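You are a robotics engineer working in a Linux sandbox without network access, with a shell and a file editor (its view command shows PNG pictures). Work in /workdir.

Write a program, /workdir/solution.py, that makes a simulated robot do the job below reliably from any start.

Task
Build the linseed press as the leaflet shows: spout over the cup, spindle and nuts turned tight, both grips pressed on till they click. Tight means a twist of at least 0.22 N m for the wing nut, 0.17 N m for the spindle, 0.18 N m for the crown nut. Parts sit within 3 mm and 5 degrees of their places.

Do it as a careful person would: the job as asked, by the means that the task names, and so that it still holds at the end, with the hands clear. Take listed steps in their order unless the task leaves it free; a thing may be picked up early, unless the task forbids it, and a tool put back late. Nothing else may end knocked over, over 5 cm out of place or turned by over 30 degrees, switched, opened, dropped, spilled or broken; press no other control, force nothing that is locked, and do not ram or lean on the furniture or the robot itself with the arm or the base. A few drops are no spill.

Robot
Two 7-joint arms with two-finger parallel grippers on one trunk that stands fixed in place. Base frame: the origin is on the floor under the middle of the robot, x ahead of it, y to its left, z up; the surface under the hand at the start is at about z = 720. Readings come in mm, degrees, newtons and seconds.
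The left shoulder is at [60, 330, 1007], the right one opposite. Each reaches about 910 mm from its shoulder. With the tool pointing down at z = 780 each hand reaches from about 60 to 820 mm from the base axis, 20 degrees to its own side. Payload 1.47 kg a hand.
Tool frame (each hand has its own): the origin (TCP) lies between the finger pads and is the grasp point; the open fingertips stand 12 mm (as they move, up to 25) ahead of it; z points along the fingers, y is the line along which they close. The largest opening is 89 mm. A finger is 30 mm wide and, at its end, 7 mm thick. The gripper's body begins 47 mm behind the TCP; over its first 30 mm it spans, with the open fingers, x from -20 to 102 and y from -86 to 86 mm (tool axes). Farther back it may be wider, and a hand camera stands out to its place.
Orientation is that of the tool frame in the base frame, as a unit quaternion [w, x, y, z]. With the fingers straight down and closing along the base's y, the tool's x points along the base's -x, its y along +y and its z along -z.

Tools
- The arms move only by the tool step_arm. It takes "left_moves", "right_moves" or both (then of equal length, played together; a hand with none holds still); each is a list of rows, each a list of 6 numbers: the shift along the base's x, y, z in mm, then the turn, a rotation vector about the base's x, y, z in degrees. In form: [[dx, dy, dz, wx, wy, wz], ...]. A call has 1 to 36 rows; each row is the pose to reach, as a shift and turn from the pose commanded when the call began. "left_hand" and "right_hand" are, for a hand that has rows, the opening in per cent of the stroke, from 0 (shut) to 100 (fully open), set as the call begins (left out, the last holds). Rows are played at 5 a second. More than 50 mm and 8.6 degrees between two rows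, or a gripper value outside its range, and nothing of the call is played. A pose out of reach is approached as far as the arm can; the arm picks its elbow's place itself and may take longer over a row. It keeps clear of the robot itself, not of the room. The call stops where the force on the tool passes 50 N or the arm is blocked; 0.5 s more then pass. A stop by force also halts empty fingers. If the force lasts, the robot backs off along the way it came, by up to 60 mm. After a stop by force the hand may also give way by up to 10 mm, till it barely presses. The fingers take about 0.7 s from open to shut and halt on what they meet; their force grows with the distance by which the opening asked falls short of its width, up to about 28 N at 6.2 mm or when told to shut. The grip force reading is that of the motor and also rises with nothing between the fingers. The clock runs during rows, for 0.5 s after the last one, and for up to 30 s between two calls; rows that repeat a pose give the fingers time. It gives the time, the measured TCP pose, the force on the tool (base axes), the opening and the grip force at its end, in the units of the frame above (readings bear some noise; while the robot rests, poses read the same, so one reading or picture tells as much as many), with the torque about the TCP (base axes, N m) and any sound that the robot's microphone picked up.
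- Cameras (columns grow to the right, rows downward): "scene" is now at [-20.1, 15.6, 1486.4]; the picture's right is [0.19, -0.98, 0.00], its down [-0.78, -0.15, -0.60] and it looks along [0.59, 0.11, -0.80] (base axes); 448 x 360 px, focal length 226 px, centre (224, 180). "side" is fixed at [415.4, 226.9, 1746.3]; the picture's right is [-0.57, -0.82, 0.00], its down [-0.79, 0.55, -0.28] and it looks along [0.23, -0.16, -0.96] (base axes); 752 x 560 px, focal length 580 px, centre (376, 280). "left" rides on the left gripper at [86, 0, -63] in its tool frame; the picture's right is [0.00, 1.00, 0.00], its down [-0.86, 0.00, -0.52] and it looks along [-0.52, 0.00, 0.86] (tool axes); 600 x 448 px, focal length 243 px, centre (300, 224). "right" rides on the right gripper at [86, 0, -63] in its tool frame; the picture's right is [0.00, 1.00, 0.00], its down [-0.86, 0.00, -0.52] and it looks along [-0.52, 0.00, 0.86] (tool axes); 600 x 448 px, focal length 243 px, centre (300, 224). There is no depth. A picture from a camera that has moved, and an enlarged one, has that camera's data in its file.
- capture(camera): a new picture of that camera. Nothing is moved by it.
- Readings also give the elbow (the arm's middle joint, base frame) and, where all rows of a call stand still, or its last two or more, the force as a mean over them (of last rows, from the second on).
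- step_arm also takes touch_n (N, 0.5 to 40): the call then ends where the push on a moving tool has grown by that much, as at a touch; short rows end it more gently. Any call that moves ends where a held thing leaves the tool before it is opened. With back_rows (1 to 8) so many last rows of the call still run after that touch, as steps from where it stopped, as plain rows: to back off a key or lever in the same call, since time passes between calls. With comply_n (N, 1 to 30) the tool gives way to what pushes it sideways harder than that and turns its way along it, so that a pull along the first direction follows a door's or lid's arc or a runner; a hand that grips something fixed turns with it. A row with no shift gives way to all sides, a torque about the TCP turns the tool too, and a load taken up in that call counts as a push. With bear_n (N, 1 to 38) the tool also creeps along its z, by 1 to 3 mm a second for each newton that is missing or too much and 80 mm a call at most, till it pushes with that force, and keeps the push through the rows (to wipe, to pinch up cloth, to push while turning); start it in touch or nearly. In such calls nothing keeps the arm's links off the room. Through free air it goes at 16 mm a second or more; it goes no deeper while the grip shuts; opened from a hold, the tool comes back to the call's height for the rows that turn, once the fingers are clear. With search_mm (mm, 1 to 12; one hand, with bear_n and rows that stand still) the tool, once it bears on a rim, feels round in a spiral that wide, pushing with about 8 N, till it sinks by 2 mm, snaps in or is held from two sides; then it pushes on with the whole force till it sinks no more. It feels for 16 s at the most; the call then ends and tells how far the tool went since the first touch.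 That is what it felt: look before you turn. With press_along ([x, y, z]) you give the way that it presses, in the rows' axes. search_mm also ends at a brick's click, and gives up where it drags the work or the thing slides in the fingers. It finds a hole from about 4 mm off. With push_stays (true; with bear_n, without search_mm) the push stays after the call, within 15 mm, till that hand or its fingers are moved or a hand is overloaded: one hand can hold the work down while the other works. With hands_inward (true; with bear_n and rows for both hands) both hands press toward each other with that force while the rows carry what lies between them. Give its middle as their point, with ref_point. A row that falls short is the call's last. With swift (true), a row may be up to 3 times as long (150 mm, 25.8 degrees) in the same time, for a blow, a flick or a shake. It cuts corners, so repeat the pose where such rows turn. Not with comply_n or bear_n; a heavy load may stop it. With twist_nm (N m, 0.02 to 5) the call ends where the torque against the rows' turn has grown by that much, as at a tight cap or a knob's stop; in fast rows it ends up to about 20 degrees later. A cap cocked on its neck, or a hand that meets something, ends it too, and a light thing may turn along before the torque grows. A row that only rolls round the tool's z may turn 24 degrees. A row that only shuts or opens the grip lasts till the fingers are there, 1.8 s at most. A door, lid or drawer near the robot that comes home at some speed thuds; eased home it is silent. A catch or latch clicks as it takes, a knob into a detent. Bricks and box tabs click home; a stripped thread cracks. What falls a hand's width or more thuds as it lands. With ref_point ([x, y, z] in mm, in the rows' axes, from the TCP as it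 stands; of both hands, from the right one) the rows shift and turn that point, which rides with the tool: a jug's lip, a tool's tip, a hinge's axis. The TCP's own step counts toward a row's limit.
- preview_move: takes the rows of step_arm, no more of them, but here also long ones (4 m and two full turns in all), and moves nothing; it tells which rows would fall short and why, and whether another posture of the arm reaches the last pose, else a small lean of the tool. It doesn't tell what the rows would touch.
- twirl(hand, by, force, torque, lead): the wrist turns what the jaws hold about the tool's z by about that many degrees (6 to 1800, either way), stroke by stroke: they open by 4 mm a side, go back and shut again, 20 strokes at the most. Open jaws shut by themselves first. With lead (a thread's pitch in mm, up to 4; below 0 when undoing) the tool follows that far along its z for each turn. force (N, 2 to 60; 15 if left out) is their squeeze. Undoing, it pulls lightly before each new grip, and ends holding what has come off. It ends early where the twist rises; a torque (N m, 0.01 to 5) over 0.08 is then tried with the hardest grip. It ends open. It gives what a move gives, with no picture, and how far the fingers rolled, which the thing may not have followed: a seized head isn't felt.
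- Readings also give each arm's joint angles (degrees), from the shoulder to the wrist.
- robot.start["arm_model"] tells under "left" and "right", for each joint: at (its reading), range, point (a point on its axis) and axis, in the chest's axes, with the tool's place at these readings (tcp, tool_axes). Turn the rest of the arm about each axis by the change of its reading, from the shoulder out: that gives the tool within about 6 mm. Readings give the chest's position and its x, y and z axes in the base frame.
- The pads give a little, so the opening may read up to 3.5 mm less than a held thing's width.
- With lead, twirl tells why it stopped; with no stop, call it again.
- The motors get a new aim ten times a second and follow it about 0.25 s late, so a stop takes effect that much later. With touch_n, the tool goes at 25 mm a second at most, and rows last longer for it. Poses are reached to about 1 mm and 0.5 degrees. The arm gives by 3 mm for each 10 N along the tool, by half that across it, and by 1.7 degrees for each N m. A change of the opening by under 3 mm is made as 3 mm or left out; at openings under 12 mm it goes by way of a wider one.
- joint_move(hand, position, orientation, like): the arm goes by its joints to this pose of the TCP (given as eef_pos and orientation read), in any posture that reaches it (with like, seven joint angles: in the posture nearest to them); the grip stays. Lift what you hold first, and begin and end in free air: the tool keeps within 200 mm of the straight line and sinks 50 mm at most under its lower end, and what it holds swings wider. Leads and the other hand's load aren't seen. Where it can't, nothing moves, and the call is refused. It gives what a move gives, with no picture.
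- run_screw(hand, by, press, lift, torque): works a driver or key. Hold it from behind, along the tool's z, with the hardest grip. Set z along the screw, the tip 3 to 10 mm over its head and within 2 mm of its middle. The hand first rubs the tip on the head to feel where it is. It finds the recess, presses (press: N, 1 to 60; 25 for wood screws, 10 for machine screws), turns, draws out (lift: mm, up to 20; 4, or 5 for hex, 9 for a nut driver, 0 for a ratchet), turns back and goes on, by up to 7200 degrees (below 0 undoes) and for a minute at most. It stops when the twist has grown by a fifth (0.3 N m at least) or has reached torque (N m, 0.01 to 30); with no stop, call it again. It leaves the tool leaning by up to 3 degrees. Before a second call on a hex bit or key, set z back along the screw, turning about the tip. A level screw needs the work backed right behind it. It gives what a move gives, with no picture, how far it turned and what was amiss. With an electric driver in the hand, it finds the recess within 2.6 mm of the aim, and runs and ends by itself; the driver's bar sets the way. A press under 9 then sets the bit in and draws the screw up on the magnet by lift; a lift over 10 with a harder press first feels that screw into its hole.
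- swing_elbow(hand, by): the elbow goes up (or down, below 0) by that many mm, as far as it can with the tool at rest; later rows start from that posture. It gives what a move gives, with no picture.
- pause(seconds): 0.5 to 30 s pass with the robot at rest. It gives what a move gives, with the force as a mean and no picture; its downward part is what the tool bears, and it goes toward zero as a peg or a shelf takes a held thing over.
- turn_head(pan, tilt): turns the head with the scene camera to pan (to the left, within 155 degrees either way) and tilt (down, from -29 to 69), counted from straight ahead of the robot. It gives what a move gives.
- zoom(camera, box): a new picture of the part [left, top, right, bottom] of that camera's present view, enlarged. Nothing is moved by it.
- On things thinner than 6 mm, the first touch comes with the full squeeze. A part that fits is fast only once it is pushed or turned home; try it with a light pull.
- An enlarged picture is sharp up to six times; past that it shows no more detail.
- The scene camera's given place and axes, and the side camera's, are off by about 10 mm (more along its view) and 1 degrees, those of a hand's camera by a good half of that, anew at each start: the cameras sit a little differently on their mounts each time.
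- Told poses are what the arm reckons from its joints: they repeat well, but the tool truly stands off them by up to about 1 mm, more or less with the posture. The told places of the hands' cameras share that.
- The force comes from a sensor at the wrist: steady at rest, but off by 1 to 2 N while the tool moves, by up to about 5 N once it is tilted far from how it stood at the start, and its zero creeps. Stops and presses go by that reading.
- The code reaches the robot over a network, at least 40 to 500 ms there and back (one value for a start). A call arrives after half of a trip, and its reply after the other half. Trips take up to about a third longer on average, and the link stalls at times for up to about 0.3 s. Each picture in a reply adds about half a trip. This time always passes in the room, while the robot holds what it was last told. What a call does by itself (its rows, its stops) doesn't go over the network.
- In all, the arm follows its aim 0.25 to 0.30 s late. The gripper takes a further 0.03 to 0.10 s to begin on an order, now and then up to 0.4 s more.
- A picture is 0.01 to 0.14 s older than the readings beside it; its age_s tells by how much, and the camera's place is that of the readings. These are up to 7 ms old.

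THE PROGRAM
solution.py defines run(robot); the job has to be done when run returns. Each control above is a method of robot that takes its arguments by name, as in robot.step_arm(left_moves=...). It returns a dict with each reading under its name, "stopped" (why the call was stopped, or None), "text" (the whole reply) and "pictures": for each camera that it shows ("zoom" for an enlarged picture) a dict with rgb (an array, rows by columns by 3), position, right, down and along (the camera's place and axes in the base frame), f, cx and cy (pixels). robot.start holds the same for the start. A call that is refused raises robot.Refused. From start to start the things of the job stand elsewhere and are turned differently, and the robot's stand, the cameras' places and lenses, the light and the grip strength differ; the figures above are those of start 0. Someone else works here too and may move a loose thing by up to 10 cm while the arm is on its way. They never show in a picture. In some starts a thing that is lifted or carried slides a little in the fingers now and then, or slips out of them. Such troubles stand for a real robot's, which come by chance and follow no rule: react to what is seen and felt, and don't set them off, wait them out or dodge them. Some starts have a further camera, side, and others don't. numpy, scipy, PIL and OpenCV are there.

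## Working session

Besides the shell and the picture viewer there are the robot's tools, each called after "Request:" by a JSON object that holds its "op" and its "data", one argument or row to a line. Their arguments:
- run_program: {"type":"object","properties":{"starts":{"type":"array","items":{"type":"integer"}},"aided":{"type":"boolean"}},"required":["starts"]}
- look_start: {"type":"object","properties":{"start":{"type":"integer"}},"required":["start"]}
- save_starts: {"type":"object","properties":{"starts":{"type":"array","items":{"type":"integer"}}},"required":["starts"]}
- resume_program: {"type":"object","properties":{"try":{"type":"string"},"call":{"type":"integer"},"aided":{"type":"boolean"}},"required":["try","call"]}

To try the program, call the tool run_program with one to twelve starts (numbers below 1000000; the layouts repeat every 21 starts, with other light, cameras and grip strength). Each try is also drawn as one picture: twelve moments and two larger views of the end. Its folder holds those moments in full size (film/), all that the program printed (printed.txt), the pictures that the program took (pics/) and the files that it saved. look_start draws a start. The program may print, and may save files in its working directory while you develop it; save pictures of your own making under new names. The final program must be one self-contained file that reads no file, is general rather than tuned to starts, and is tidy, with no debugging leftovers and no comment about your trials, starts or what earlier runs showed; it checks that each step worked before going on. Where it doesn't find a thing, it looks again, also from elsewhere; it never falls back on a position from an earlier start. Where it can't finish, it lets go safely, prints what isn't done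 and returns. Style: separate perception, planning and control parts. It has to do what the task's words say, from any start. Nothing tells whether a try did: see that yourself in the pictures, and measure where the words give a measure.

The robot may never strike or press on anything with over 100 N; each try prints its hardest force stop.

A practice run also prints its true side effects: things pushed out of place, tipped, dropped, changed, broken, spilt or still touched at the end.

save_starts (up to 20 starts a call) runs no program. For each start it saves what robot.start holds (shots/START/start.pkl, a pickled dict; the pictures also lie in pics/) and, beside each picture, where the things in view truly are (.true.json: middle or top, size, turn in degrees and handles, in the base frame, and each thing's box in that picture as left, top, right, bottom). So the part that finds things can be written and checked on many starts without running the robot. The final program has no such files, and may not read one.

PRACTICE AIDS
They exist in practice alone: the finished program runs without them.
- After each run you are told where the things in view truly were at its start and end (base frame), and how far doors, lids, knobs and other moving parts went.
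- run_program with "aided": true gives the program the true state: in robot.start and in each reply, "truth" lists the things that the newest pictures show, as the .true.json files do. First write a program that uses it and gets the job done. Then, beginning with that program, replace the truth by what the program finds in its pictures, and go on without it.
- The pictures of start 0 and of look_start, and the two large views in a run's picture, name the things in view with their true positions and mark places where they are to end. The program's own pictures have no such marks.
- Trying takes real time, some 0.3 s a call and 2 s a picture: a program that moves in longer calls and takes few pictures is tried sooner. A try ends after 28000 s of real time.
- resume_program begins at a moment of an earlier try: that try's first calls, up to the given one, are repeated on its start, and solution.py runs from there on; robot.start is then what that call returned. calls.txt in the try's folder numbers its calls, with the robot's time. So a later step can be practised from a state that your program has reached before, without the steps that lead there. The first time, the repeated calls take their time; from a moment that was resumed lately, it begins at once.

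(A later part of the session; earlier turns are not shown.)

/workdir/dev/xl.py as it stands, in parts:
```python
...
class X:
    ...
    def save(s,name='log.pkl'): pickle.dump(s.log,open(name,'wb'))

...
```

```bash
cd /workdir; ls; wc -l solution.py src/*.py; cat mk; python3 -c "import ast;ast.parse(open('solution.py').read())"; grep -n "open(\|truth\|pickle" solution.py | head
```

```text
dev
lg
mk
pics
runs
shots
solution.py
src
start0
  2977 solution.py
   306 src/a_geometry.py
   195 src/b_parts.py
   274 src/c_edges.py
   304 src/d_detect.py
   133 src/e_eyes.py
   274 src/f_planning.py
   276 src/g_grasps.py
   153 src/h_arms.py
   144 src/i_scene.py
   116 src/j_steps.py
   376 src/k_hands.py
   232 src/l_fitter.py
   194 src/m_job.py
  5954 total
#!/bin/bash
# usage: mk '{"until":3}'  -> dev build;  mk final -> final build
cd /workdir
if [ "$1" = final ]; then cat src/*.py > solution.py; else echo "${1:-{\}}" > dev/cfg.json; cat src/*.py dev/hooks.py dev/run.py > solution.py; fi
python3 -m py_compile solution.py && rm -rf __pycache__
```

Request:
{"op": "run_program", "data": {
  "starts": [20,106,108]
}}

```text
start 20: the program ran to its end; ended at 1479 s after 978 calls; force stops 0; side effects: none; picture: runs/043_start20/film.png
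truly, at the start (base frame, mm): press base middle [637.0, -105.0, 811.0], turned -90.0 degrees; catch cup middle [557.0, 307.0, 736.0], turned 15.0 degrees; drip pan middle [815.0, -8.0, 729.0], turned -124.0 degrees; drain plate middle [481.0, -135.0, 726.0], turned -170.0 degrees; cage ring middle [598.0, 92.0, 731.0], turned 80.0 degrees; cage ring middle [712.0, 174.0, 731.0], turned -69.0 degrees; cage ring middle [401.0, 64.0, 731.0], turned 93.0 degrees; linseed puck middle [692.0, 65.0, 732.0], turned 98.0 degrees; press piston middle [410.0, -89.0, 738.0], turned -31.0 degrees; crosshead middle [381.0, -252.0, 732.0], turned -41.0 degrees; pillar middle [885.0, -247.0, 794.0], turned -103.0 degrees; thick washer middle [721.0, -238.0, 723.0], turned 46.0 degrees; pillar middle [858.0, -364.0, 794.0], turned -103.0 degrees; thick washer middle [533.0, -406.0, 723.0], turned -175.0 degrees; turning bar middle [741.0, -349.0, 734.0], turned -163.0 degrees; wing nut middle [628.0, -451.0, 730.0], turned 51.0 degrees
truly, at the end (base frame, mm): press base middle [637.0, -105.0, 811.0], turned -90.0 degrees; catch cup middle [583.0, -105.0, 751.0], turned 11.0 degrees; drip pan middle [650.0, -105.0, 781.0], turned -90.0 degrees; drain plate middle [661.0, -105.0, 782.0], turned -158.0 degrees; cage ring middle [661.0, -105.0, 805.0], turned 81.0 degrees; cage ring middle [662.0, -105.0, 823.0], turned -110.0 degrees; cage ring middle [662.0, -105.0, 787.0], turned 57.0 degrees; linseed puck middle [661.0, -105.0, 800.0], turned 129.0 degrees; press piston middle [662.0, -105.0, 830.0], turned -30.0 degrees; crosshead middle [662.0, -105.0, 872.0], turned 90.0 degrees; pillar middle [662.0, -173.0, 797.0], turned -89.0 degrees; thick washer middle [661.0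, -173.0, 881.0], turned 61.0 degrees; pillar middle [662.0, -37.0, 797.0], turned -72.0 degrees; thick washer middle [662.0, -37.0, 881.0], turned -130.0 degrees; turning bar middle [662.0, -105.0, 930.0], turned -72.0 degrees; wing nut middle [662.0, -173.0, 894.0], turned -7.0 degrees
The press is built.

start 106: the program ran to its end; ended at 1526 s after 829 calls; force stops 0; side effects: none; picture: runs/043_start106/film.png
truly, at the start (base frame, mm): press base middle [537.0, 45.0, 811.0], turned -90.0 degrees; catch cup middle [362.0, 160.0, 736.0], turned 12.0 degrees; drip pan middle [708.0, 242.0, 729.0], turned -80.0 degrees; drain plate middle [320.0, 56.0, 726.0], turned 164.0 degrees; cage ring middle [298.0, 271.0, 731.0], turned -78.0 degrees; cage ring middle [535.0, 227.0, 731.0], turned 134.0 degrees; cage ring middle [468.0, 320.0, 731.0], turned -9.0 degrees; linseed puck middle [774.0, -48.0, 732.0], turned -65.0 degrees; press piston middle [755.0, -270.0, 738.0], turned 156.0 degrees; crosshead middle [678.0, 50.0, 732.0], turned 102.0 degrees; pillar middle [685.0, -83.0, 794.0], turned -92.0 degrees; thick washer middle [516.0, -193.0, 723.0], turned -180.0 degrees; pillar middle [681.0, -203.0, 794.0], turned -92.0 degrees; thick washer middle [363.0, -100.0, 723.0], turned 84.0 degrees; turning bar middle [588.0, -163.0, 734.0], turned 75.0 degrees; wing nut middle [371.0, -248.0, 730.0], turned -30.0 degrees
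truly, at the end (base frame, mm): press base middle [537.0, 45.0, 811.0], turned -90.0 degrees; catch cup middle [483.0, 45.0, 751.0], turned 27.0 degrees; drip pan middle [551.0, 45.0, 781.0], turned -91.0 degrees; drain plate middle [563.0, 46.0, 782.0], turned 147.0 degrees; cage ring middle [562.0, 45.0, 787.0], turned -110.0 degrees; cage ring middle [562.0, 44.0, 823.0], turned 107.0 degrees; cage ring middle [562.0, 44.0, 805.0], turned -46.0 degrees; linseed puck middle [561.0, 45.0, 800.0], turned -39.0 degrees; press piston middle [562.0, 44.0, 830.0], turned -175.0 degrees; crosshead middle [562.0, 45.0, 872.0], turned 90.0 degrees; pillar middle [563.0, -23.0, 797.0], turned -76.0 degrees; thick washer middle [562.0, 113.0, 881.0], turned -149.0 degrees; pillar middle [562.0, 114.0, 797.0], turned -41.0 degrees; thick washer middle [561.0, -23.0, 881.0], turned 75.0 degrees; turning bar middle [562.0, 45.0, 930.0], turned 123.0 degrees; wing nut middle [562.0, 113.0, 894.0], turned -51.0 degrees
The press is built.

start 108: the program ran to its end; ended at 1297 s after 834 calls; force stops 0; side effects: none; picture: runs/043_start108/film.png
truly, at the start (base frame, mm): press base middle [601.0, -105.0, 811.0], turned -91.0 degrees; catch cup middle [565.0, 248.0, 736.0], turned -87.0 degrees; drip pan middle [750.0, 67.0, 729.0], turned -71.0 degrees; drain plate middle [507.0, 155.0, 726.0], turned 6.0 degrees; cage ring middle [414.0, 138.0, 731.0], turned -124.0 degrees; cage ring middle [762.0, -37.0, 731.0], turned -95.0 degrees; cage ring middle [668.0, 189.0, 731.0], turned -43.0 degrees; linseed puck middle [789.0, -156.0, 732.0], turned -167.0 degrees; press piston middle [438.0, -42.0, 738.0], turned -46.0 degrees; crosshead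 middle [649.0, -322.0, 732.0], turned -88.0 degrees; pillar middle [734.0, -272.0, 794.0], turned -94.0 degrees; thick washer middle [370.0, -429.0, 723.0], turned -92.0 degrees; pillar middle [727.0, -392.0, 794.0], turned -94.0 degrees; thick washer middle [519.0, -239.0, 723.0], turned 6.0 degrees; turning bar middle [533.0, -323.0, 734.0], turned -168.0 degrees; wing nut middle [419.0, -129.0, 730.0], turned -98.0 degrees
truly, at the end (base frame, mm): press base middle [601.0, -105.0, 811.0], turned -91.0 degrees; catch cup middle [547.0, -106.0, 751.0], turned -88.0 degrees; drip pan middle [613.0, -106.0, 781.0], turned -91.0 degrees; drain plate middle [625.0, -105.0, 782.0], turned 7.0 degrees; cage ring middle [626.0, -107.0, 787.0], turned -176.0 degrees; cage ring middle [625.0, -106.0, 823.0], turned -62.0 degrees; cage ring middle [626.0, -106.0, 805.0], turned -93.0 degrees; linseed puck middle [625.0, -106.0, 800.0], turned 173.0 degrees; press piston middle [626.0, -106.0, 830.0], turned -48.0 degrees; crosshead middle [626.0, -106.0, 872.0], turned -91.0 degrees; pillar middle [625.0, -174.0, 797.0], turned -75.0 degrees; thick washer middle [627.0, -38.0, 881.0], turned -61.0 degrees; pillar middle [627.0, -38.0, 797.0], turned -62.0 degrees; thick washer middle [624.0, -174.0, 881.0], turned 14.0 degrees; turning bar middle [626.0, -105.0, 930.0], turned -92.0 degrees; wing nut middle [627.0, -38.0, 894.0], turned -170.0 degrees
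The press is built.
```

```bash
cd /workdir; cp solution.py dev/solution_043.py; ls runs/043_start20 runs/043_start20/film; for s in 20 106 108; do echo == $s; head -c 1500 runs/043_start$s/printed.txt; done
```

```text
runs/043_start20:
calls.txt
film
film.png
pics
printed.txt
solution.py

runs/043_start20/film:
00_0s.png
01_55s.png
02_114s.png
03_178s.png
04_249s.png
05_348s.png
06_536s.png
07_737s.png
08_911s.png
09_1068s.png
10_1313s.png
11_1479s.png
== 20
The press is built.
== 106
The press is built.
== 108
The press is built.
```

View /workdir/runs/043_start20/film.png

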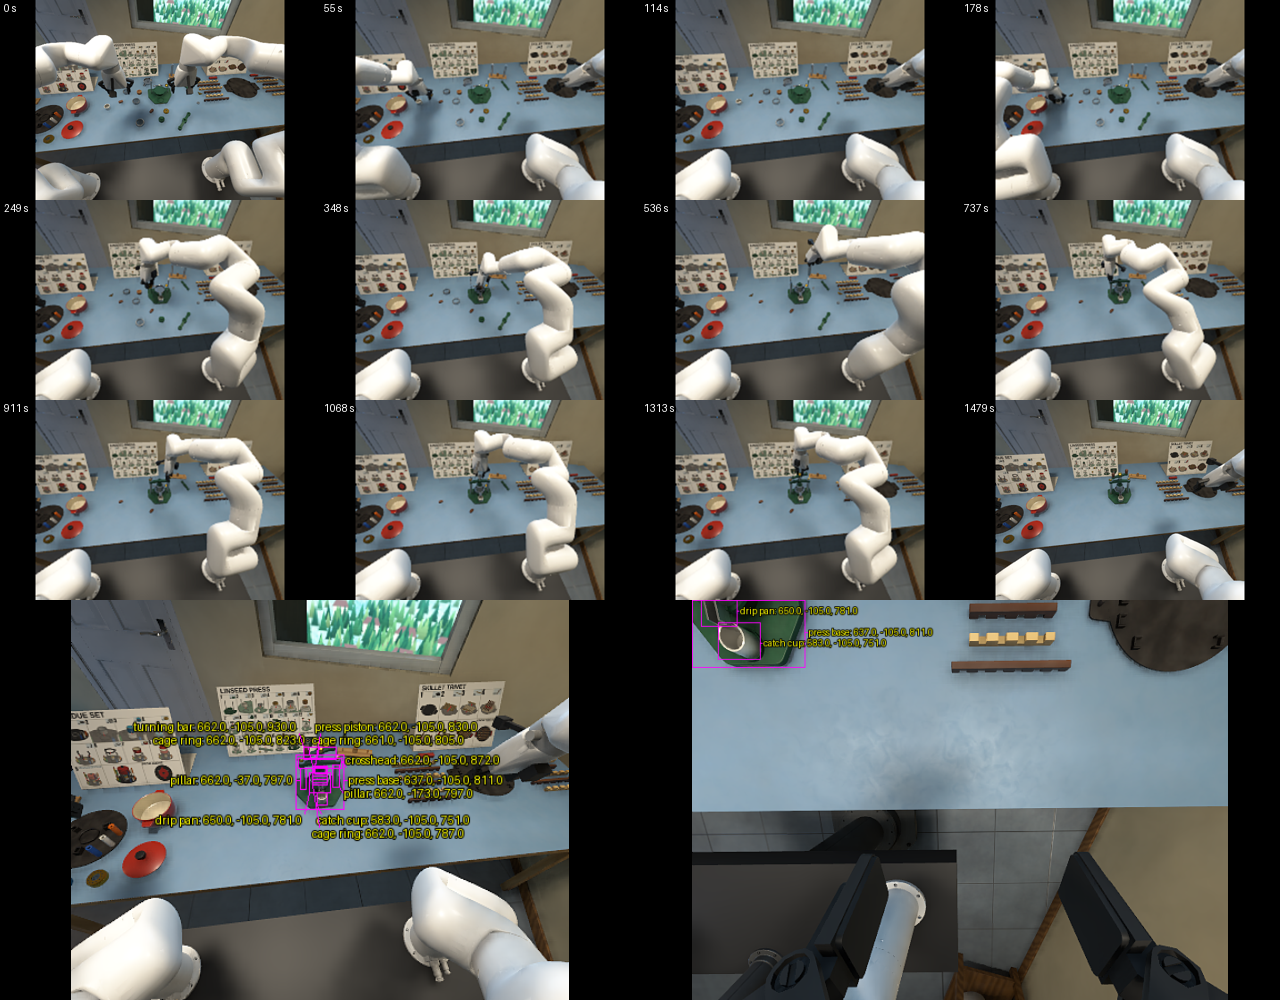

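```bash
cd /workdir; ls runs/043_start20/pics | tail -8; tail -n 40 runs/043_start20/calls.txt | cut -c1-220; cat src/m_job.py
```

```text
978_zoom.json
978_zoom.png
989_zoom.json
989_zoom.png
992_zoom.json
992_zoom.png
995_zoom.json
995_zoom.png
938 1429.6 s step_arm
939 1430.8 s step_arm
940 1432.5 s step_arm
941 1433.5 s step_arm
942 1436.3 s joint_move
943 1438.2 s step_arm
944 1439.0 s joint_move
945 1440.2 s step_arm
946 1440.3 s zoom
947 1440.6 s zoom
948 1442.5 s step_arm
949 1444.8 s step_arm
950 1447.1 s step_arm
951 1448.0 s step_arm
952 1449.4 s step_arm
953 1450.3 s step_arm
954 1451.5 s step_arm
955 1453.1 s step_arm
956 1455.9 s joint_move
957 1457.1 s step_arm
958 1457.1 s zoom
959 1458.4 s step_arm
960 1460.5 s step_arm
961 1461.5 s step_arm
962 1462.5 s step_arm
963 1463.4 s step_arm
964 1464.4 s step_arm
965 1465.4 s step_arm
966 1466.4 s step_arm
967 1467.9 s step_arm
968 1469.1 s step_arm
969 1469.2 s zoom
970 1471.1 s joint_move
971 1472.2 s step_arm
972 1473.2 s step_arm
973 1473.3 s zoom
974 1475.3 s joint_move
975 1476.4 s step_arm
976 1476.5 s zoom
977 1479.1 s joint_move


# =============================================================================
# Control: the job
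# =============================================================================

ATTEMPTS = 9  # for each step
HAULS = 7  # for each step
PLAIN_SCORE = 0.62  # from here on a part is plain to see
SETBACKS = (Trouble, ValueError, IndexError, cv2.error)  # the last three come of pictures with nothing to fit to


class Job:
    """Goes through the leaflet step by step, and looks and tries again after any trouble."""

    def __init__(self, robot):
        self.hands = Hands(robot)
        self.scene = self.hands.scene
        self.fitter = Fitter(self.hands)
        self.shifts_left = collections.Counter({kind: 4 for kind in KINDS})
        self.hauls = collections.Counter()
        self.done = 0

    def persist(self, action, *arguments):
        """Does something, and after a setback backs off and does it anew."""
        for attempt in range(ATTEMPTS):
            try:
                if attempt:
                    self.hands.back_off()
                return action(*arguments)
            except SETBACKS as setback:
                if attempt == ATTEMPTS - 1:
                    raise Trouble(setback) from setback

    def find_lost(self, step):
        """Seeks what has slipped or is gone. The part for this step may be on its guide."""
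        hands, scene = self.hands, self.scene
        while scene.lost and not hands.load:
            lost, seat, thing = scene.lost[0], step.seat_pose(scene), None
            kind = lost.kind
            if kind is step.kind and norm((lost.middle - seat[:3, 3])[:2]) < 25:
                guesses = [shift(z=height) @ seat @ turn(z=angle) for height in {0, step.short / 2, step.short}
                           for angle in range(0, kind.period if step.thread and kind.period else 1, 15)]
                thing = hands.examine(kind, seat[:3, 3], guesses)
            thing = thing or hands.seek(lost)
            scene.lost.pop(0)
            height = thing and step.height_of(thing.pose, scene)
            if kind is step.kind and height is not None and -4 < height < (0 if step.drops else step.short) + 5.5:
                thing.rest_at(frame(seat[:3, 3] + max(height - 1, 0) * Z * bool(step.thread or step.snaps),
                                    turn(z=yaw(thing.pose if step.thread else seat))))
                scene.built.append(thing)
            elif thing:
                scene.add(thing)

    def free(self, things):
        """Does something to make one of these parts easier to take. Tells whether there was anything to do."""
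        hands, scene = self.hands, self.scene
        tipped = [thing for thing in things if thing.shifts and lean(thing.pose) > thing.kind.staged[0] + 15]
        things = [thing for thing in things if thing.shifts < 4]
        if any(hands.move_aside(thing, righting=True) for thing in tipped) or any(map(hands.move_aside, things)):
            return True
        for thing in things:
            others = sorted((other for other in scene.loose if other is not thing and other.kind.holds),
                            key=lambda other: norm(other.middle - thing.middle) - other.kind.shape.radius)
            if hands.staging_plan(thing, others):
                needless = []
                for other in reversed(others[:6]):
                    rest = [some for some in others if some is not other and some not in needless]
                    needless += [other] * bool(hands.staging_plan(thing, rest))
                if any(hands.move_aside(other) for other in others[:6] if other not in needless):
                    return True
        self.hauls[self.done] += 1
        return self.hauls[self.done] <= HAULS and any(map(hands.draw_near, things))

    def fetch(self, step):
        """Gets a part for this step into a hand, with a grasp that suits its seat."""
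        hands, scene = self.hands, self.scene
        for turn_number in range(5):
            things = [thing for thing in scene.loose if thing.kind is step.kind]
            if not things and not scene.lost:
                scene.lost.append(Thing(step.kind, scene.base.pose @ shift(0, 100), score=0.0))
            if scene.lost:
                raise Trouble(f"the {step.kind.name} has to be sought")
            plans = [(hands.plan(thing, step.site(scene)), thing) for thing in things]
            plan, thing = min(plans, key=lambda entry: entry[0].cost if entry[0] else np.inf)
            easy = plan and (turn_number or plan.cost < 23 + 0.05 * lean(thing.pose))
            if easy or (plan and not hands.move_aside(thing)):
                return hands.take(thing, plan)
            if not plan and not self.free(things):
                hands.survey()
                for thing in [thing for thing in scene.loose if thing.kind is step.kind and not thing.studied]:
                    scene.lose(thing)
                break
        raise Trouble(f"there is no way to take the {step.kind.name}")

    def attempt(self, step):
        hands, scene, fitter = self.hands, self.scene, self.fitter
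        load, home = hands.load, False
        if load:
            load.tries += 1
            if load.thing.kind is not step.kind or load.tries > 2 or not load.aim_at(step.site(scene), scene.terrain()):
                hands.put_aside()
        self.find_lost(step)
        if len(scene.built) == self.done:
            if not hands.load:
                self.make_room()
                if step.turned:
                    fitter.read_turn(step)
                self.fetch(step)
            home = fitter.insert(step)
        try:
            if step.thread:
                fitter.screw(step)
            elif step.snaps and not home:
                fitter.press(step)
            fitter.check(step)
        except Trouble:
            scene.lose(scene.built[-1])
            raise

    def do(self, step):
        self.persist(self.attempt, step)
        self.done += 1
        for chain in self.hands.chains.values():
            chain.shunned.clear()

    def prepare(self):
        """Takes stock of the kit. What is not plain to see at first gets a second look before it is believed."""
        views = self.hands.survey(least=PLAIN_SCORE)
        if self.scene.missing():
            self.scene.take_stock(views + self.hands.survey(least=PLAIN_SCORE))
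        if not self.scene.base:
            raise Trouble("the base is nowhere to be seen")

    def draw_base_near(self):
        """Draws the base a little nearer if a rod stands out of reach, past no loose part."""
        hands, scene = self.hands, self.scene
        if hands.load:
            hands.put_aside()
        self.find_lost(STEPS[0])
        plan = base_haul(scene, hands.chains)
        if plan:
            swept = Terrain(scene.unknown, [scene.base.points + share * plan.way for share in (0.5, 1)])
            for thing in [thing for thing in scene.loose if swept.room(thing.points[::10] + 14 * Z, 12).min() < 0]:
                if thing.kind.holds:
                    hands.move_aside(thing)
            hands.haul(scene.base, plan)
            hands.find_press()

    def make_room(self):
        """Moves the parts that the press would hem in, as far as they can be got at by now."""
        things = hemmed_in(self.scene, self.hands.chains, [kind for kind in KINDS if self.shifts_left[kind] > 0])
        self.shifts_left = collections.Counter({thing.kind: self.shifts_left[thing.kind] for thing in things})
        for thing in things:
            self.shifts_left[thing.kind] -= self.hands.move_aside(thing) or self.hands.draw_near(thing)

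    def look_over(self):
        """Looks at the finished press from two sides, and names the parts that are in sight but not in their places."""
        scene = self.scene
        views = self.hands.two_views(scene.base.pose[:3, 3] + 120 * Z, 170, scene.base)
        amiss = [thing.kind.name for thing in scene.built if (scene.score_in(views, thing) or 1) < 0.35]
        print("Not seen in place at the end: " + ", ".join(amiss) if amiss else "The press is built.")

    def clear_off(self):
        """Lets go safely of anything held and takes both hands away."""
        hands = self.hands
        if hands.load:
            hands.put_aside()
        hands.park(hands.arm)
        for arm in hands.arms.values():
            hands.park(arm)

    def run(self):
        try:
            if not self.scene.base:
                self.persist(self.prepare)
            if not self.done:
                self.persist(self.draw_base_near)
            for step in STEPS[self.done:]:
                self.do(step)
            self.persist(self.look_over)
        except Trouble as trouble:
            left = ", ".join(step.kind.name for step in STEPS[self.done:])
            print(f"Stopped because {trouble}. Not fitted: {left or 'nothing'}.")
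            with contextlib.suppress(*SETBACKS):
                self.hands.back_off()
        try:
            self.persist(self.clear_off)
        except Trouble as trouble:
            print(f"The hands could not be taken away because {trouble}.")


def run(robot):
    Job(robot).run()
```

```bash
cd /workdir; cat src/l_fitter.py; cat dev/run.py
```

```text
# =============================================================================
# Control: fitting a part to the press
# =============================================================================

FIRMEST_PUSH = 45.0  # N


class Fitter:
    """Puts parts in, screws or presses them home, and checks that they sit."""

    def __init__(self, hands):
        self.hands, self.scene = hands, hands.scene
        self.presses = collections.Counter()

    def read_turn(self, step):
        """Finds how the guide of this step stands turned."""
        carrier, shape = step.carrier(self.scene), step.turned
        views = self.hands.two_views(apply(carrier.pose, shape.middle), shape.radius + 8, carrier)
        poses = [carrier.pose @ turn(z=angle) for angle in range(0, 180, 4)]
        fits = [refine_in_all(views, shape, rough.pose, (1, 1, 1, 0, 0, 5))
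                for view in views for rough in sweep(view, shape, poses, 2.5, keep=4)]
        if not fits:
            raise Trouble(f"the {carrier.kind.name} is not clearly seen")
        fit = max(fits, key=lambda fit: fit.score)
        carrier.rest_at(frame(carrier.pose[:3, 3], fit.pose))

    def line_up(self, step):
        """Looks at the held part and its guide. Gives the pose that the part is to have."""
        hands, scene, load = self.hands, self.scene, self.hands.load
        hands.look_in_hand()
        length, angle = distance(load.in_hand, inverse(load.grasp.pose))
        if length > 5 or angle > 8:
            raise Trouble(f"the {step.kind.name} has slid in the fingers")
        guide = step.guide_pose(scene)
        view = hands.arm.eye.close_up(apply(guide, step.guide.surface[::20]), 5,
                                      scene.blockers(step.carrier(scene)) + [load.blocker])
        turning = {BASE.shape: 1.5, RODS: 0.6, BAR.shape: 1.5}.get(step.guide, 0)
        fit = follow(view, step.guide, guide, 5, (1.5, 1.5, 0.4, 0, 0, turning))
        if fit.sure and step.guide is BASE.shape:
            scene.move_base(fit.pose)
        if fit.sure:
            return fit.pose @ step.seat
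        if fit.points > 60 and fit.score < 0.45 and not load.tries:
            hands.find_press()
            raise Trouble(f"the place for the {step.kind.name} is not clearly seen")
        return guide @ step.seat

    def lower(self, step, seat):
        """Lowers the held part into its seat, feeling for the way in. Tells whether it has got there."""
        hands, arm, load = self.hands, self.hands.arm, self.hands.load
        goal = load.tool_for(seat, step.period)
        floor = step.short if step.drops else -4

        def left():
            return load.pose[2, 3] - seat[2, 3] - step.short

        def sink_to(level, stride):
            stopped = arm.move(shift(z=level) @ goal, stride, touch_n=4)
            hands.watch(None)
            return stopped

        hands.watch(arm.move(shift(z=step.entry + 5) @ goal, 5, settle=2))
        stopped = sink_to(max(step.entry - 8, floor), 1.5)
        if not stopped and step.entry - 8 > step.short + 12:
            stopped = sink_to(step.short + 6, 5)
        if not stopped and step.entry - 8 > floor:
            stopped = sink_to(floor, 1.5)
        before = np.inf
        while stopped and 2.5 < left() < before - 20:
            before = left()
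            arm.play(np.zeros((2, 6)), bear_n=6 if step.kind.soft else 8, search_mm=3, press_along=[0, 0, -1])
            hands.watch(None)
        most = np.clip(step.entry - step.short - 1.2, 3, 5)
        if not -6 < left() < most:
            hands.look_in_hand()
        return -6 < left() < most

    def inward(self, pose, most):
        """The level way from a pose towards the middle of the base, cut to a length."""
        way = (self.scene.base.pose - pose)[:3, 3] * (1, 1, 0)
        return way * min(1, most / max(norm(way), 0.1))

    def centre(self, hanging):
        """Eases the held part off its seat, till the force is as it was hanging, and centres the cage on the base.

        Circles that close in on the middle take up the play between the parts under it.
        """
        hands, arm, load = self.hands, self.hands.arm, self.hands.load
        for _ in range(5):
            arm.rise(0.8, settle=1)
            if arm.force[2] < hanging + 1.5:
                break
        hands.look_in_hand()
        way, rows = self.inward(load.pose, 5), np.zeros((34, 6))
        for k, row in enumerate(rows, 1):
            row[:3] = way * min(k / 6, 1) + 2 * np.clip(min(k / 6, (32 - k) / 18), 0, 1) * heading(30 * k)
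        arm.play(rows, touch_n=7)
        hands.watch(None)
        if norm(self.inward(load.pose, 3)) > 0.7:
            arm.move(moved(arm.aim, self.inward(load.pose, 3)), 0.5, settle=1, touch_n=4)

    def insert(self, step):
        """Brings the load onto its guide. A part with a thread stays in the fingers if they can turn it so."""
        hands, scene, arm, load = self.hands, self.scene, self.hands.arm, self.hands.load
        hover, before = shift(z=step.entry + HOVER) @ load.target, scene.base.pose
        hands.carry_over(hover)
        if not scene.look_at_press(arm.eye, [load.blocker]):
            hands.find_press()
            raise Trouble("the base has moved")
        hands.watch(arm.move(scene.base.pose @ inverse(before) @ hover @ inverse(load.in_hand), 25, settle=2))
        seat = self.line_up(step)
        if step.kind is PUCK:
            seat = moved(seat, self.inward(seat, 0.7))
        clicks, hanging = hands.link.clicks, arm.force[2]
        there = self.lower(step, seat)
        clicked = step.snaps and hands.link.clicks > clicks
        if not (clicked or there):
            raise Trouble(f"the {step.kind.name} does not go into its place")
        if step.kind in (RING, PISTON) and not step.drops:
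            self.centre(hanging)
            seat = frame(load.pose[:3, 3], seat)
        thing, held = load.thing, load.grasp.pose
        level = step.seat_pose(scene)[2, 3] + (0 if step.drops or clicked else step.short)
        thing.rest_at(frame((*seat[:2, 3], level), turn(z=yaw(load.pose if step.thread else seat))))
        on_axis = lean(held) > 176 and norm(held[:2, 3]) < 1.5
        if step.thread and on_axis and load.grasp.width == step.kind.holds[0].width:
            hands.load = None
        else:
            hands.let_go(40)
        scene.built.append(thing)
        return clicked or not (step.thread or step.snaps)

    def reach_for(self, thing, poses, opening, costs=0.0):
        """Brings the fingers, so far open, over a part of the press and looks. Gives the best of the tool poses."""
        hands, scene, top = self.hands, self.scene, thing.kind.shape.high[2] * Z
        costs = {side: costs + 2 * (arm is not hands.arm) for side, arm in hands.arms.items()}
        found = best_reach(poses, costs, opening, scene.terrain(thing), hands.chains, ((0, 0, 35),))
        if not found:
            raise Trouble(f"no hand can get over the {thing.kind.name}")
        arm, goal = hands.use(found[0]), poses[found[1]]
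        hands.travel(arm, shift(z=35) @ goal, (opening,))
        view = arm.eye.close_up(thing.points[::20], 10, scene.blockers(thing))
        fit = follow(view, thing.kind.shape, thing.pose, 6, (2, 2, 1.5, 1.5, 1.5, 5 * bool(thing.kind.period)))
        return moved(goal, apply(fit.pose, top) - apply(thing.pose, top)) if fit.sure else goal

    def new_grip(self, thread, centre):
        """Opens the fingers, turns them back round the part, and shuts them upright with the TCP at centre."""
        hands, arm = self.hands, self.hands.arm
        arm.open_to(thread.opening)
        hands.watch(arm.roll(-thread.stroke if thread.stroke == 180 else arm.roll_left - thread.stroke))
        arm.aim = arm.pose
        hands.watch(arm.move(frame(centre, rotation(swing(arm.aim[:3, 2], -Z)) @ arm.aim[:3, :3]), settle=1))
        arm.open_to(0)

    def tighten(self, thread):
        """Turns on in small steps while the twist rises. Tells the twist that two readings bore out."""
        arm, twists = self.hands.arm, [0.0]
        while len(twists) < 22 and min(twists[-2:]) < thread.aim and (len(twists) < 8 or max(twists) > 0.14):
            self.hands.watch(arm.roll(3))
            twists.append(arm.twist)
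        return sorted(twists)[-2]

    def screw(self, step):
        """Turns the part down its thread, stroke by stroke, until it is tight."""
        hands, thing, thread, hold = self.hands, self.scene.built[-1], step.thread, step.kind.holds[0]
        if not -4.5 < hands.arm.width - hold.width < 2:
            foot = apply(thing.pose, (hold.span[0] + 1.5) * Z)
            poses = fingertips_at(foot, hold.width, yaw(thing.pose) + np.array(hold.turns))
            goal = self.reach_for(thing, poses, thread.opening)
            hands.arm.move(goal, 5, settle=1, touch_n=5)
            hands.arm.open_to(0)
        arm, travel = hands.arm, thing.pose[2, 3] - step.seat_pose(self.scene)[2, 3]
        top, turned, twist = arm.pose[2, 3], 0.0, 0.0
        while twist < 1.25 * thread.enough and turned * thread.pitch < 360 * (travel + 4):
            if not -4.5 < arm.width - hold.width < 6:
                raise Trouble(f"the {step.kind.name} is not properly between the fingers")
            stroke, before = max(arm.roll_left, 10), arm.roll_left
            sink = np.clip(arm.aim[2, 3] - top + travel, 0, thread.pitch * stroke / 360)
            stopped = arm.roll(stroke, stride=14, twist_nm=0.2, **(dict(sink=sink) if turned else dict(bear_n=3)))
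            turned += max(before - arm.roll_left, 20)
            centre = np.append(arm.pose[:2, 3], top - min(turned * thread.pitch / 360, travel))
            if stopped and arm.roll_left < 70:
                self.new_grip(thread, centre)
            if stopped:
                twist = max(twist, self.tighten(thread))
            if twist < 1.25 * thread.enough and arm.roll_left < 110:
                self.new_grip(thread, centre)
        if twist < 1.1 * thread.enough:
            raise Trouble(f"the {step.kind.name} does not come tight")
        thing.rest_at(frame(step.seat_pose(self.scene)[:3, 3], turn(z=yaw(arm.pose))))
        arm.open_to(thread.opening + 10)
        arm.rise(40, settle=1)

    def press(self, step):
        """Presses the part down its pin with the shut fingertips until it clicks."""
        hands, thing = self.hands, self.scene.built[-1]
        leans, angles = (0, 15, -15, 30), range(0, 360, 30)
        poses = fingertips_at(apply(thing.pose, thing.kind.shape.high[2] * Z), 0, angles, leans)
        goal = self.reach_for(thing, poses, 0, 0.2 * np.abs(np.repeat(leans, len(angles))))
        arm, clicks = hands.arm, hands.link.clicks
        hands.watch(arm.move(shift(z=8) @ goal, 10))
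        unloaded = arm.force
        arm.move(shift(z=-8) @ goal, 1.5, touch_n=4)
        while hands.link.clicks == clicks and arm.pose[2, 3] > goal[2, 3] - 9:
            push = arm.force - unloaded
            if push[2] > FIRMEST_PUSH or arm.move(moved(arm.aim, (*0.4 * push[:2], -2.5)), settle=1):
                break
        arm.move(shift(z=35) @ goal, 10)
        arm.open_to(50)
        self.presses[step] += 1
        if hands.link.clicks == clicks and self.presses[step] < 3:
            raise Trouble(f"the {step.kind.name} has not clicked")
        if hands.link.clicks == clicks:
            print(f"No click was heard from a {step.kind.name}.")
        thing.rest_at(step.seat_pose(self.scene))

    def check(self, step):
        """Makes sure that the part sits in its place, with a look from the hand and more looks if need be."""
        hands, scene, thing, kind = self.hands, self.scene, self.scene.built[-1], step.kind
        view = hands.arm.eye.close_up(thing.points[::20], 10, scene.blockers(thing))
        turns = range(-30, 31, 10) if step.thread and kind.period else (0,)
        fit = follow(view, kind.shape, thing.pose, 5, (2, 2, 2, 1.5, 1.5, 4 * bool(kind.period)), turns)
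        height = step.height_of(fit.pose, scene)
        if fit.sure and height is not None and abs(height - 1.5) < 4:
            return
        guesses = [thing.pose, fit.pose, shift(z=step.short or 4) @ thing.pose]
        seen = hands.examine(kind, thing.pose[:3, 3], guesses, subject=thing)
        height = seen and step.height_of(seen.pose, scene)
        if not ((fit.score > 0.35 and not seen) or (height is not None and abs(height - 1.5) < 4)):
            raise Trouble(f"the {kind.name} does not sit in its place")

def _wrap_fit(name):
    f = globals()[name]
    def g(views, shape, pose, *a, **k):
        DEPTH[0] += 1
        try: fit = f(views, shape, pose, *a, **k)
        finally: DEPTH[0] -= 1
        caller = sys._getframe(1).f_code.co_name
        if not DEPTH[0] and caller not in ('sight', 'score_in', 'calibrate'):
            vs = views if isinstance(views, list) else [views]
            sh = shape.shape if isinstance(shape, Kind) else shape
            nm = next((k_.name for k_ in KINDS if k_.shape is sh), 'guide')
            if name == 'identify':
                LOG('  FIT identify', nm, 'spot', pose, *((f'{fit.score:.2f} n={fit.points}', 'mid', apply(fit.pose, sh.middle), 'lean %.0f' % lean(fit.pose)) if fit else ('NONE',)))
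                for i, v in enumerate(vs): DRAW(v, [(sh, fit.pose)] if fit else [], f'identify{i} {nm}: {fit and round(fit.score, 2)}')
                return fit
            p0 = pose @ a[0] if name == 'sight_in_hand' else (pose[0] if isinstance(pose, list) else pose)
            d = apply(fit.pose, sh.middle) - apply(p0, sh.middle); w = rotation_vector(fit.pose @ inverse(p0))
            LOG('  FIT', caller, nm, f'{fit.score:.2f} n={fit.points}', 'at', fit.pose[:3, 3].round(1), 'd', d.round(1), 'w', w.round(1), *(('yaw %.1f' % yaw(fit.pose),) if name == 'refine_in_all' else ()))
            if name != 'refine_in_all': DRAW(vs[0], [(sh, fit.pose)], f'{caller} {nm}: {fit.score:.2f}')
        return fit
    globals()[name] = g
DEPTH = [0]
for _n in ('refine', 'locate', 'sight_in_hand', 'follow', 'identify', 'refine_in_all'): _wrap_fit(_n)
_plan = plan_transfer
def plan_transfer(kind, *a, **k):
    t = time.process_time(); p = _plan(kind, *a, **k)
    LOG('PLAN', kind.name, f'{time.process_time()-t:.1f}s', p and (p.side, round(float(p.cost), 1), 'lean', round(180 - lean(p.source @ p.grasp.pose)), round(180 - lean(p.target @ p.grasp.pose)), 'tcp', p.grasp.pose[:3, 3].round().tolist(), 'w', p.grasp.width, 'from', p.source[:3, 3].round().tolist(), 'to', p.target[:3, 3].round().tolist(), round(lean(p.target)), float(p.pick_opening), float(p.release_opening)))
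    return p
def _log_result(cls, name, fmt):
    f = getattr(cls, name)
    def g(self, *a, **k):
        r = f(self, *a, **k); LOG('  ' + name.upper(), fmt(self, r, *a)); return r
    setattr(cls, name, g)
_log_result(Fitter, 'lower', lambda s, r, step, seat: f'{r} {s.hands.load.pose[2, 3] - seat[2, 3]:.1f} (short {step.short})')
_log_result(Fitter, 'tighten', lambda s, r, t: f'{r:.2f}')
_log_result(Scene, 'hints', lambda s, r, *a: [p.round().tolist() for p in r[:5]])
_log_result(Scene, 'take_stock', lambda s, r, *a: {k.name: n for k, n in s.missing().items()})
_log_result(Eye, 'calibrate', lambda s, r: f'{r:.2f}')
_T = Trouble.__init__
TROUBLES = []
def _ti(self, *a):
    LOG('TROUBLE', *a); 'found no way' in str(a[0]) or TROUBLES.append(f'{CALLS[0]}:' + ' '.join(str(a[0]).replace('the ', '').split()[:4])); _T(self, *a)
Trouble.__init__ = _ti
_do = Job.do
class Enough(BaseException): pass
def checkpoint(job):
    h = job.hands; l = h.load
    pickle.dump(dict(scene=dump_scene(job.scene), mounts={s: a_.eye.mount for s, a_ in h.arms.items()}, aims={s: a_.aim for s, a_ in h.arms.items()}, start=ORIG[0], calls=CALLS[0], done=job.done, arm=h.arm.side,
                     load=l and (l.thing.kind.name, l.thing.rested, l.in_hand, l.grasp.pose, l.grasp.width, l.target, l.opening, l.tries)), open(f'ck_{CALLS[0]}.pkl', 'wb'))
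def _do2(self, step, *a, **k):
    JOB[0] = self; checkpoint(self)
    LOG('=========== STEP', self.done, step.kind.name, 'cpu %.0f' % time.process_time(), 'wall %.0f' % (time.time() - T0))
    if self.done >= CFG.get('until', 99): raise Enough()
    return _do(self, step, *a, **k)
Job.do = _do2
_back = Hands.back_off
def _back2(self):
    if JOB[0]: checkpoint(JOB[0])
    if len(TROUBLES) > CFG.get('troubles', 12): raise Enough()
    return _back(self)
Hands.back_off = _back2
CFG = json.load(open('/workdir/dev/cfg.json')); ORIG = [None]; JOB = [None]; T0 = time.time()
def run(robot):
    ck = pickle.load(open('/workdir/runs/' + CFG['resume'], 'rb')) if CFG.get('resume') else None
    ORIG[0] = ck['start'] if ck else dict(robot.start)
    spy = Spy(robot, ORIG[0]); job = JOB[0] = Job(spy); h = job.hands
    try:
        if ck:
            CALLS[0] = ck['calls']; job.scene.__dict__.update(load_scene(ck['scene']).__dict__)
            job.done = ck.get('done', len(job.scene.built)); h.arm = h.arms[ck.get('arm', 'right')]
            for s, a in h.arms.items(): a.eye.mount = ck['mounts'][s]
            CALLS[0] += 1; h.link.readings = robot.pause(seconds=0.5)
            for s, a in h.arms.items(): a.aim = ck['aims'][s] if 'aims' in ck else a.pose
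            if ck.get('load'):
                n, p, ih, gp, gw, tg, op, tr = ck['load']
                h.load = Load(h.arm, Thing(KIND[n], p), Transfer(0, h.arm.side, Grasp(gp, gw), p, 0, tg, op), ih); h.load.tries = tr
            if CFG.get('back'): h.back_off()
        if CFG.get('script'): exec(open('/workdir/dev/' + CFG['script']).read(), dict(globals(), job=job, hands=h, scene=job.scene, robot=spy))
        else: job.run()
    except Enough: pass
    except Exception:
        LOG(traceback.format_exc()); print(traceback.format_exc()[-150:])
    checkpoint(job)
    if job.done == 20 or CFG.get('judge'): print('off', judge(spy.truth))
    print('done', job.done, 'calls', CALLS[0], 'cpu %.0f' % time.process_time(), 'wall %.0f' % (time.time() - T0), TROUBLES)
```

```bash
cd /workdir; cat > dev/last.py <<'E'
import sys,glob,re
from PIL import Image, ImageDraw
runs=sys.argv[1:]
W=400
rows=(len(runs)+1)//2
im=Image.new('RGB',(W*4,W*rows))
for i,r in enumerate(runs):
    fs=sorted(glob.glob(f'/workdir/runs/{r}/pics/*.png'),key=lambda f:int(re.findall(r'(\d+)_[a-z]+\.png',f)[0]))
    for j,f in enumerate(fs[-2:]):
        p=Image.open(f).convert('RGB'); p.thumbnail((W,W)); 
        ImageDraw.Draw(p).text((3,3),r,fill=(255,255,0))
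        im.paste(p,((2*(i%2)+j)*W,(i//2)*W))
im.save('/tmp/m.png')
E
python3 dev/last.py 043_start20 043_start106 043_start108
```

```text
(no output)
```

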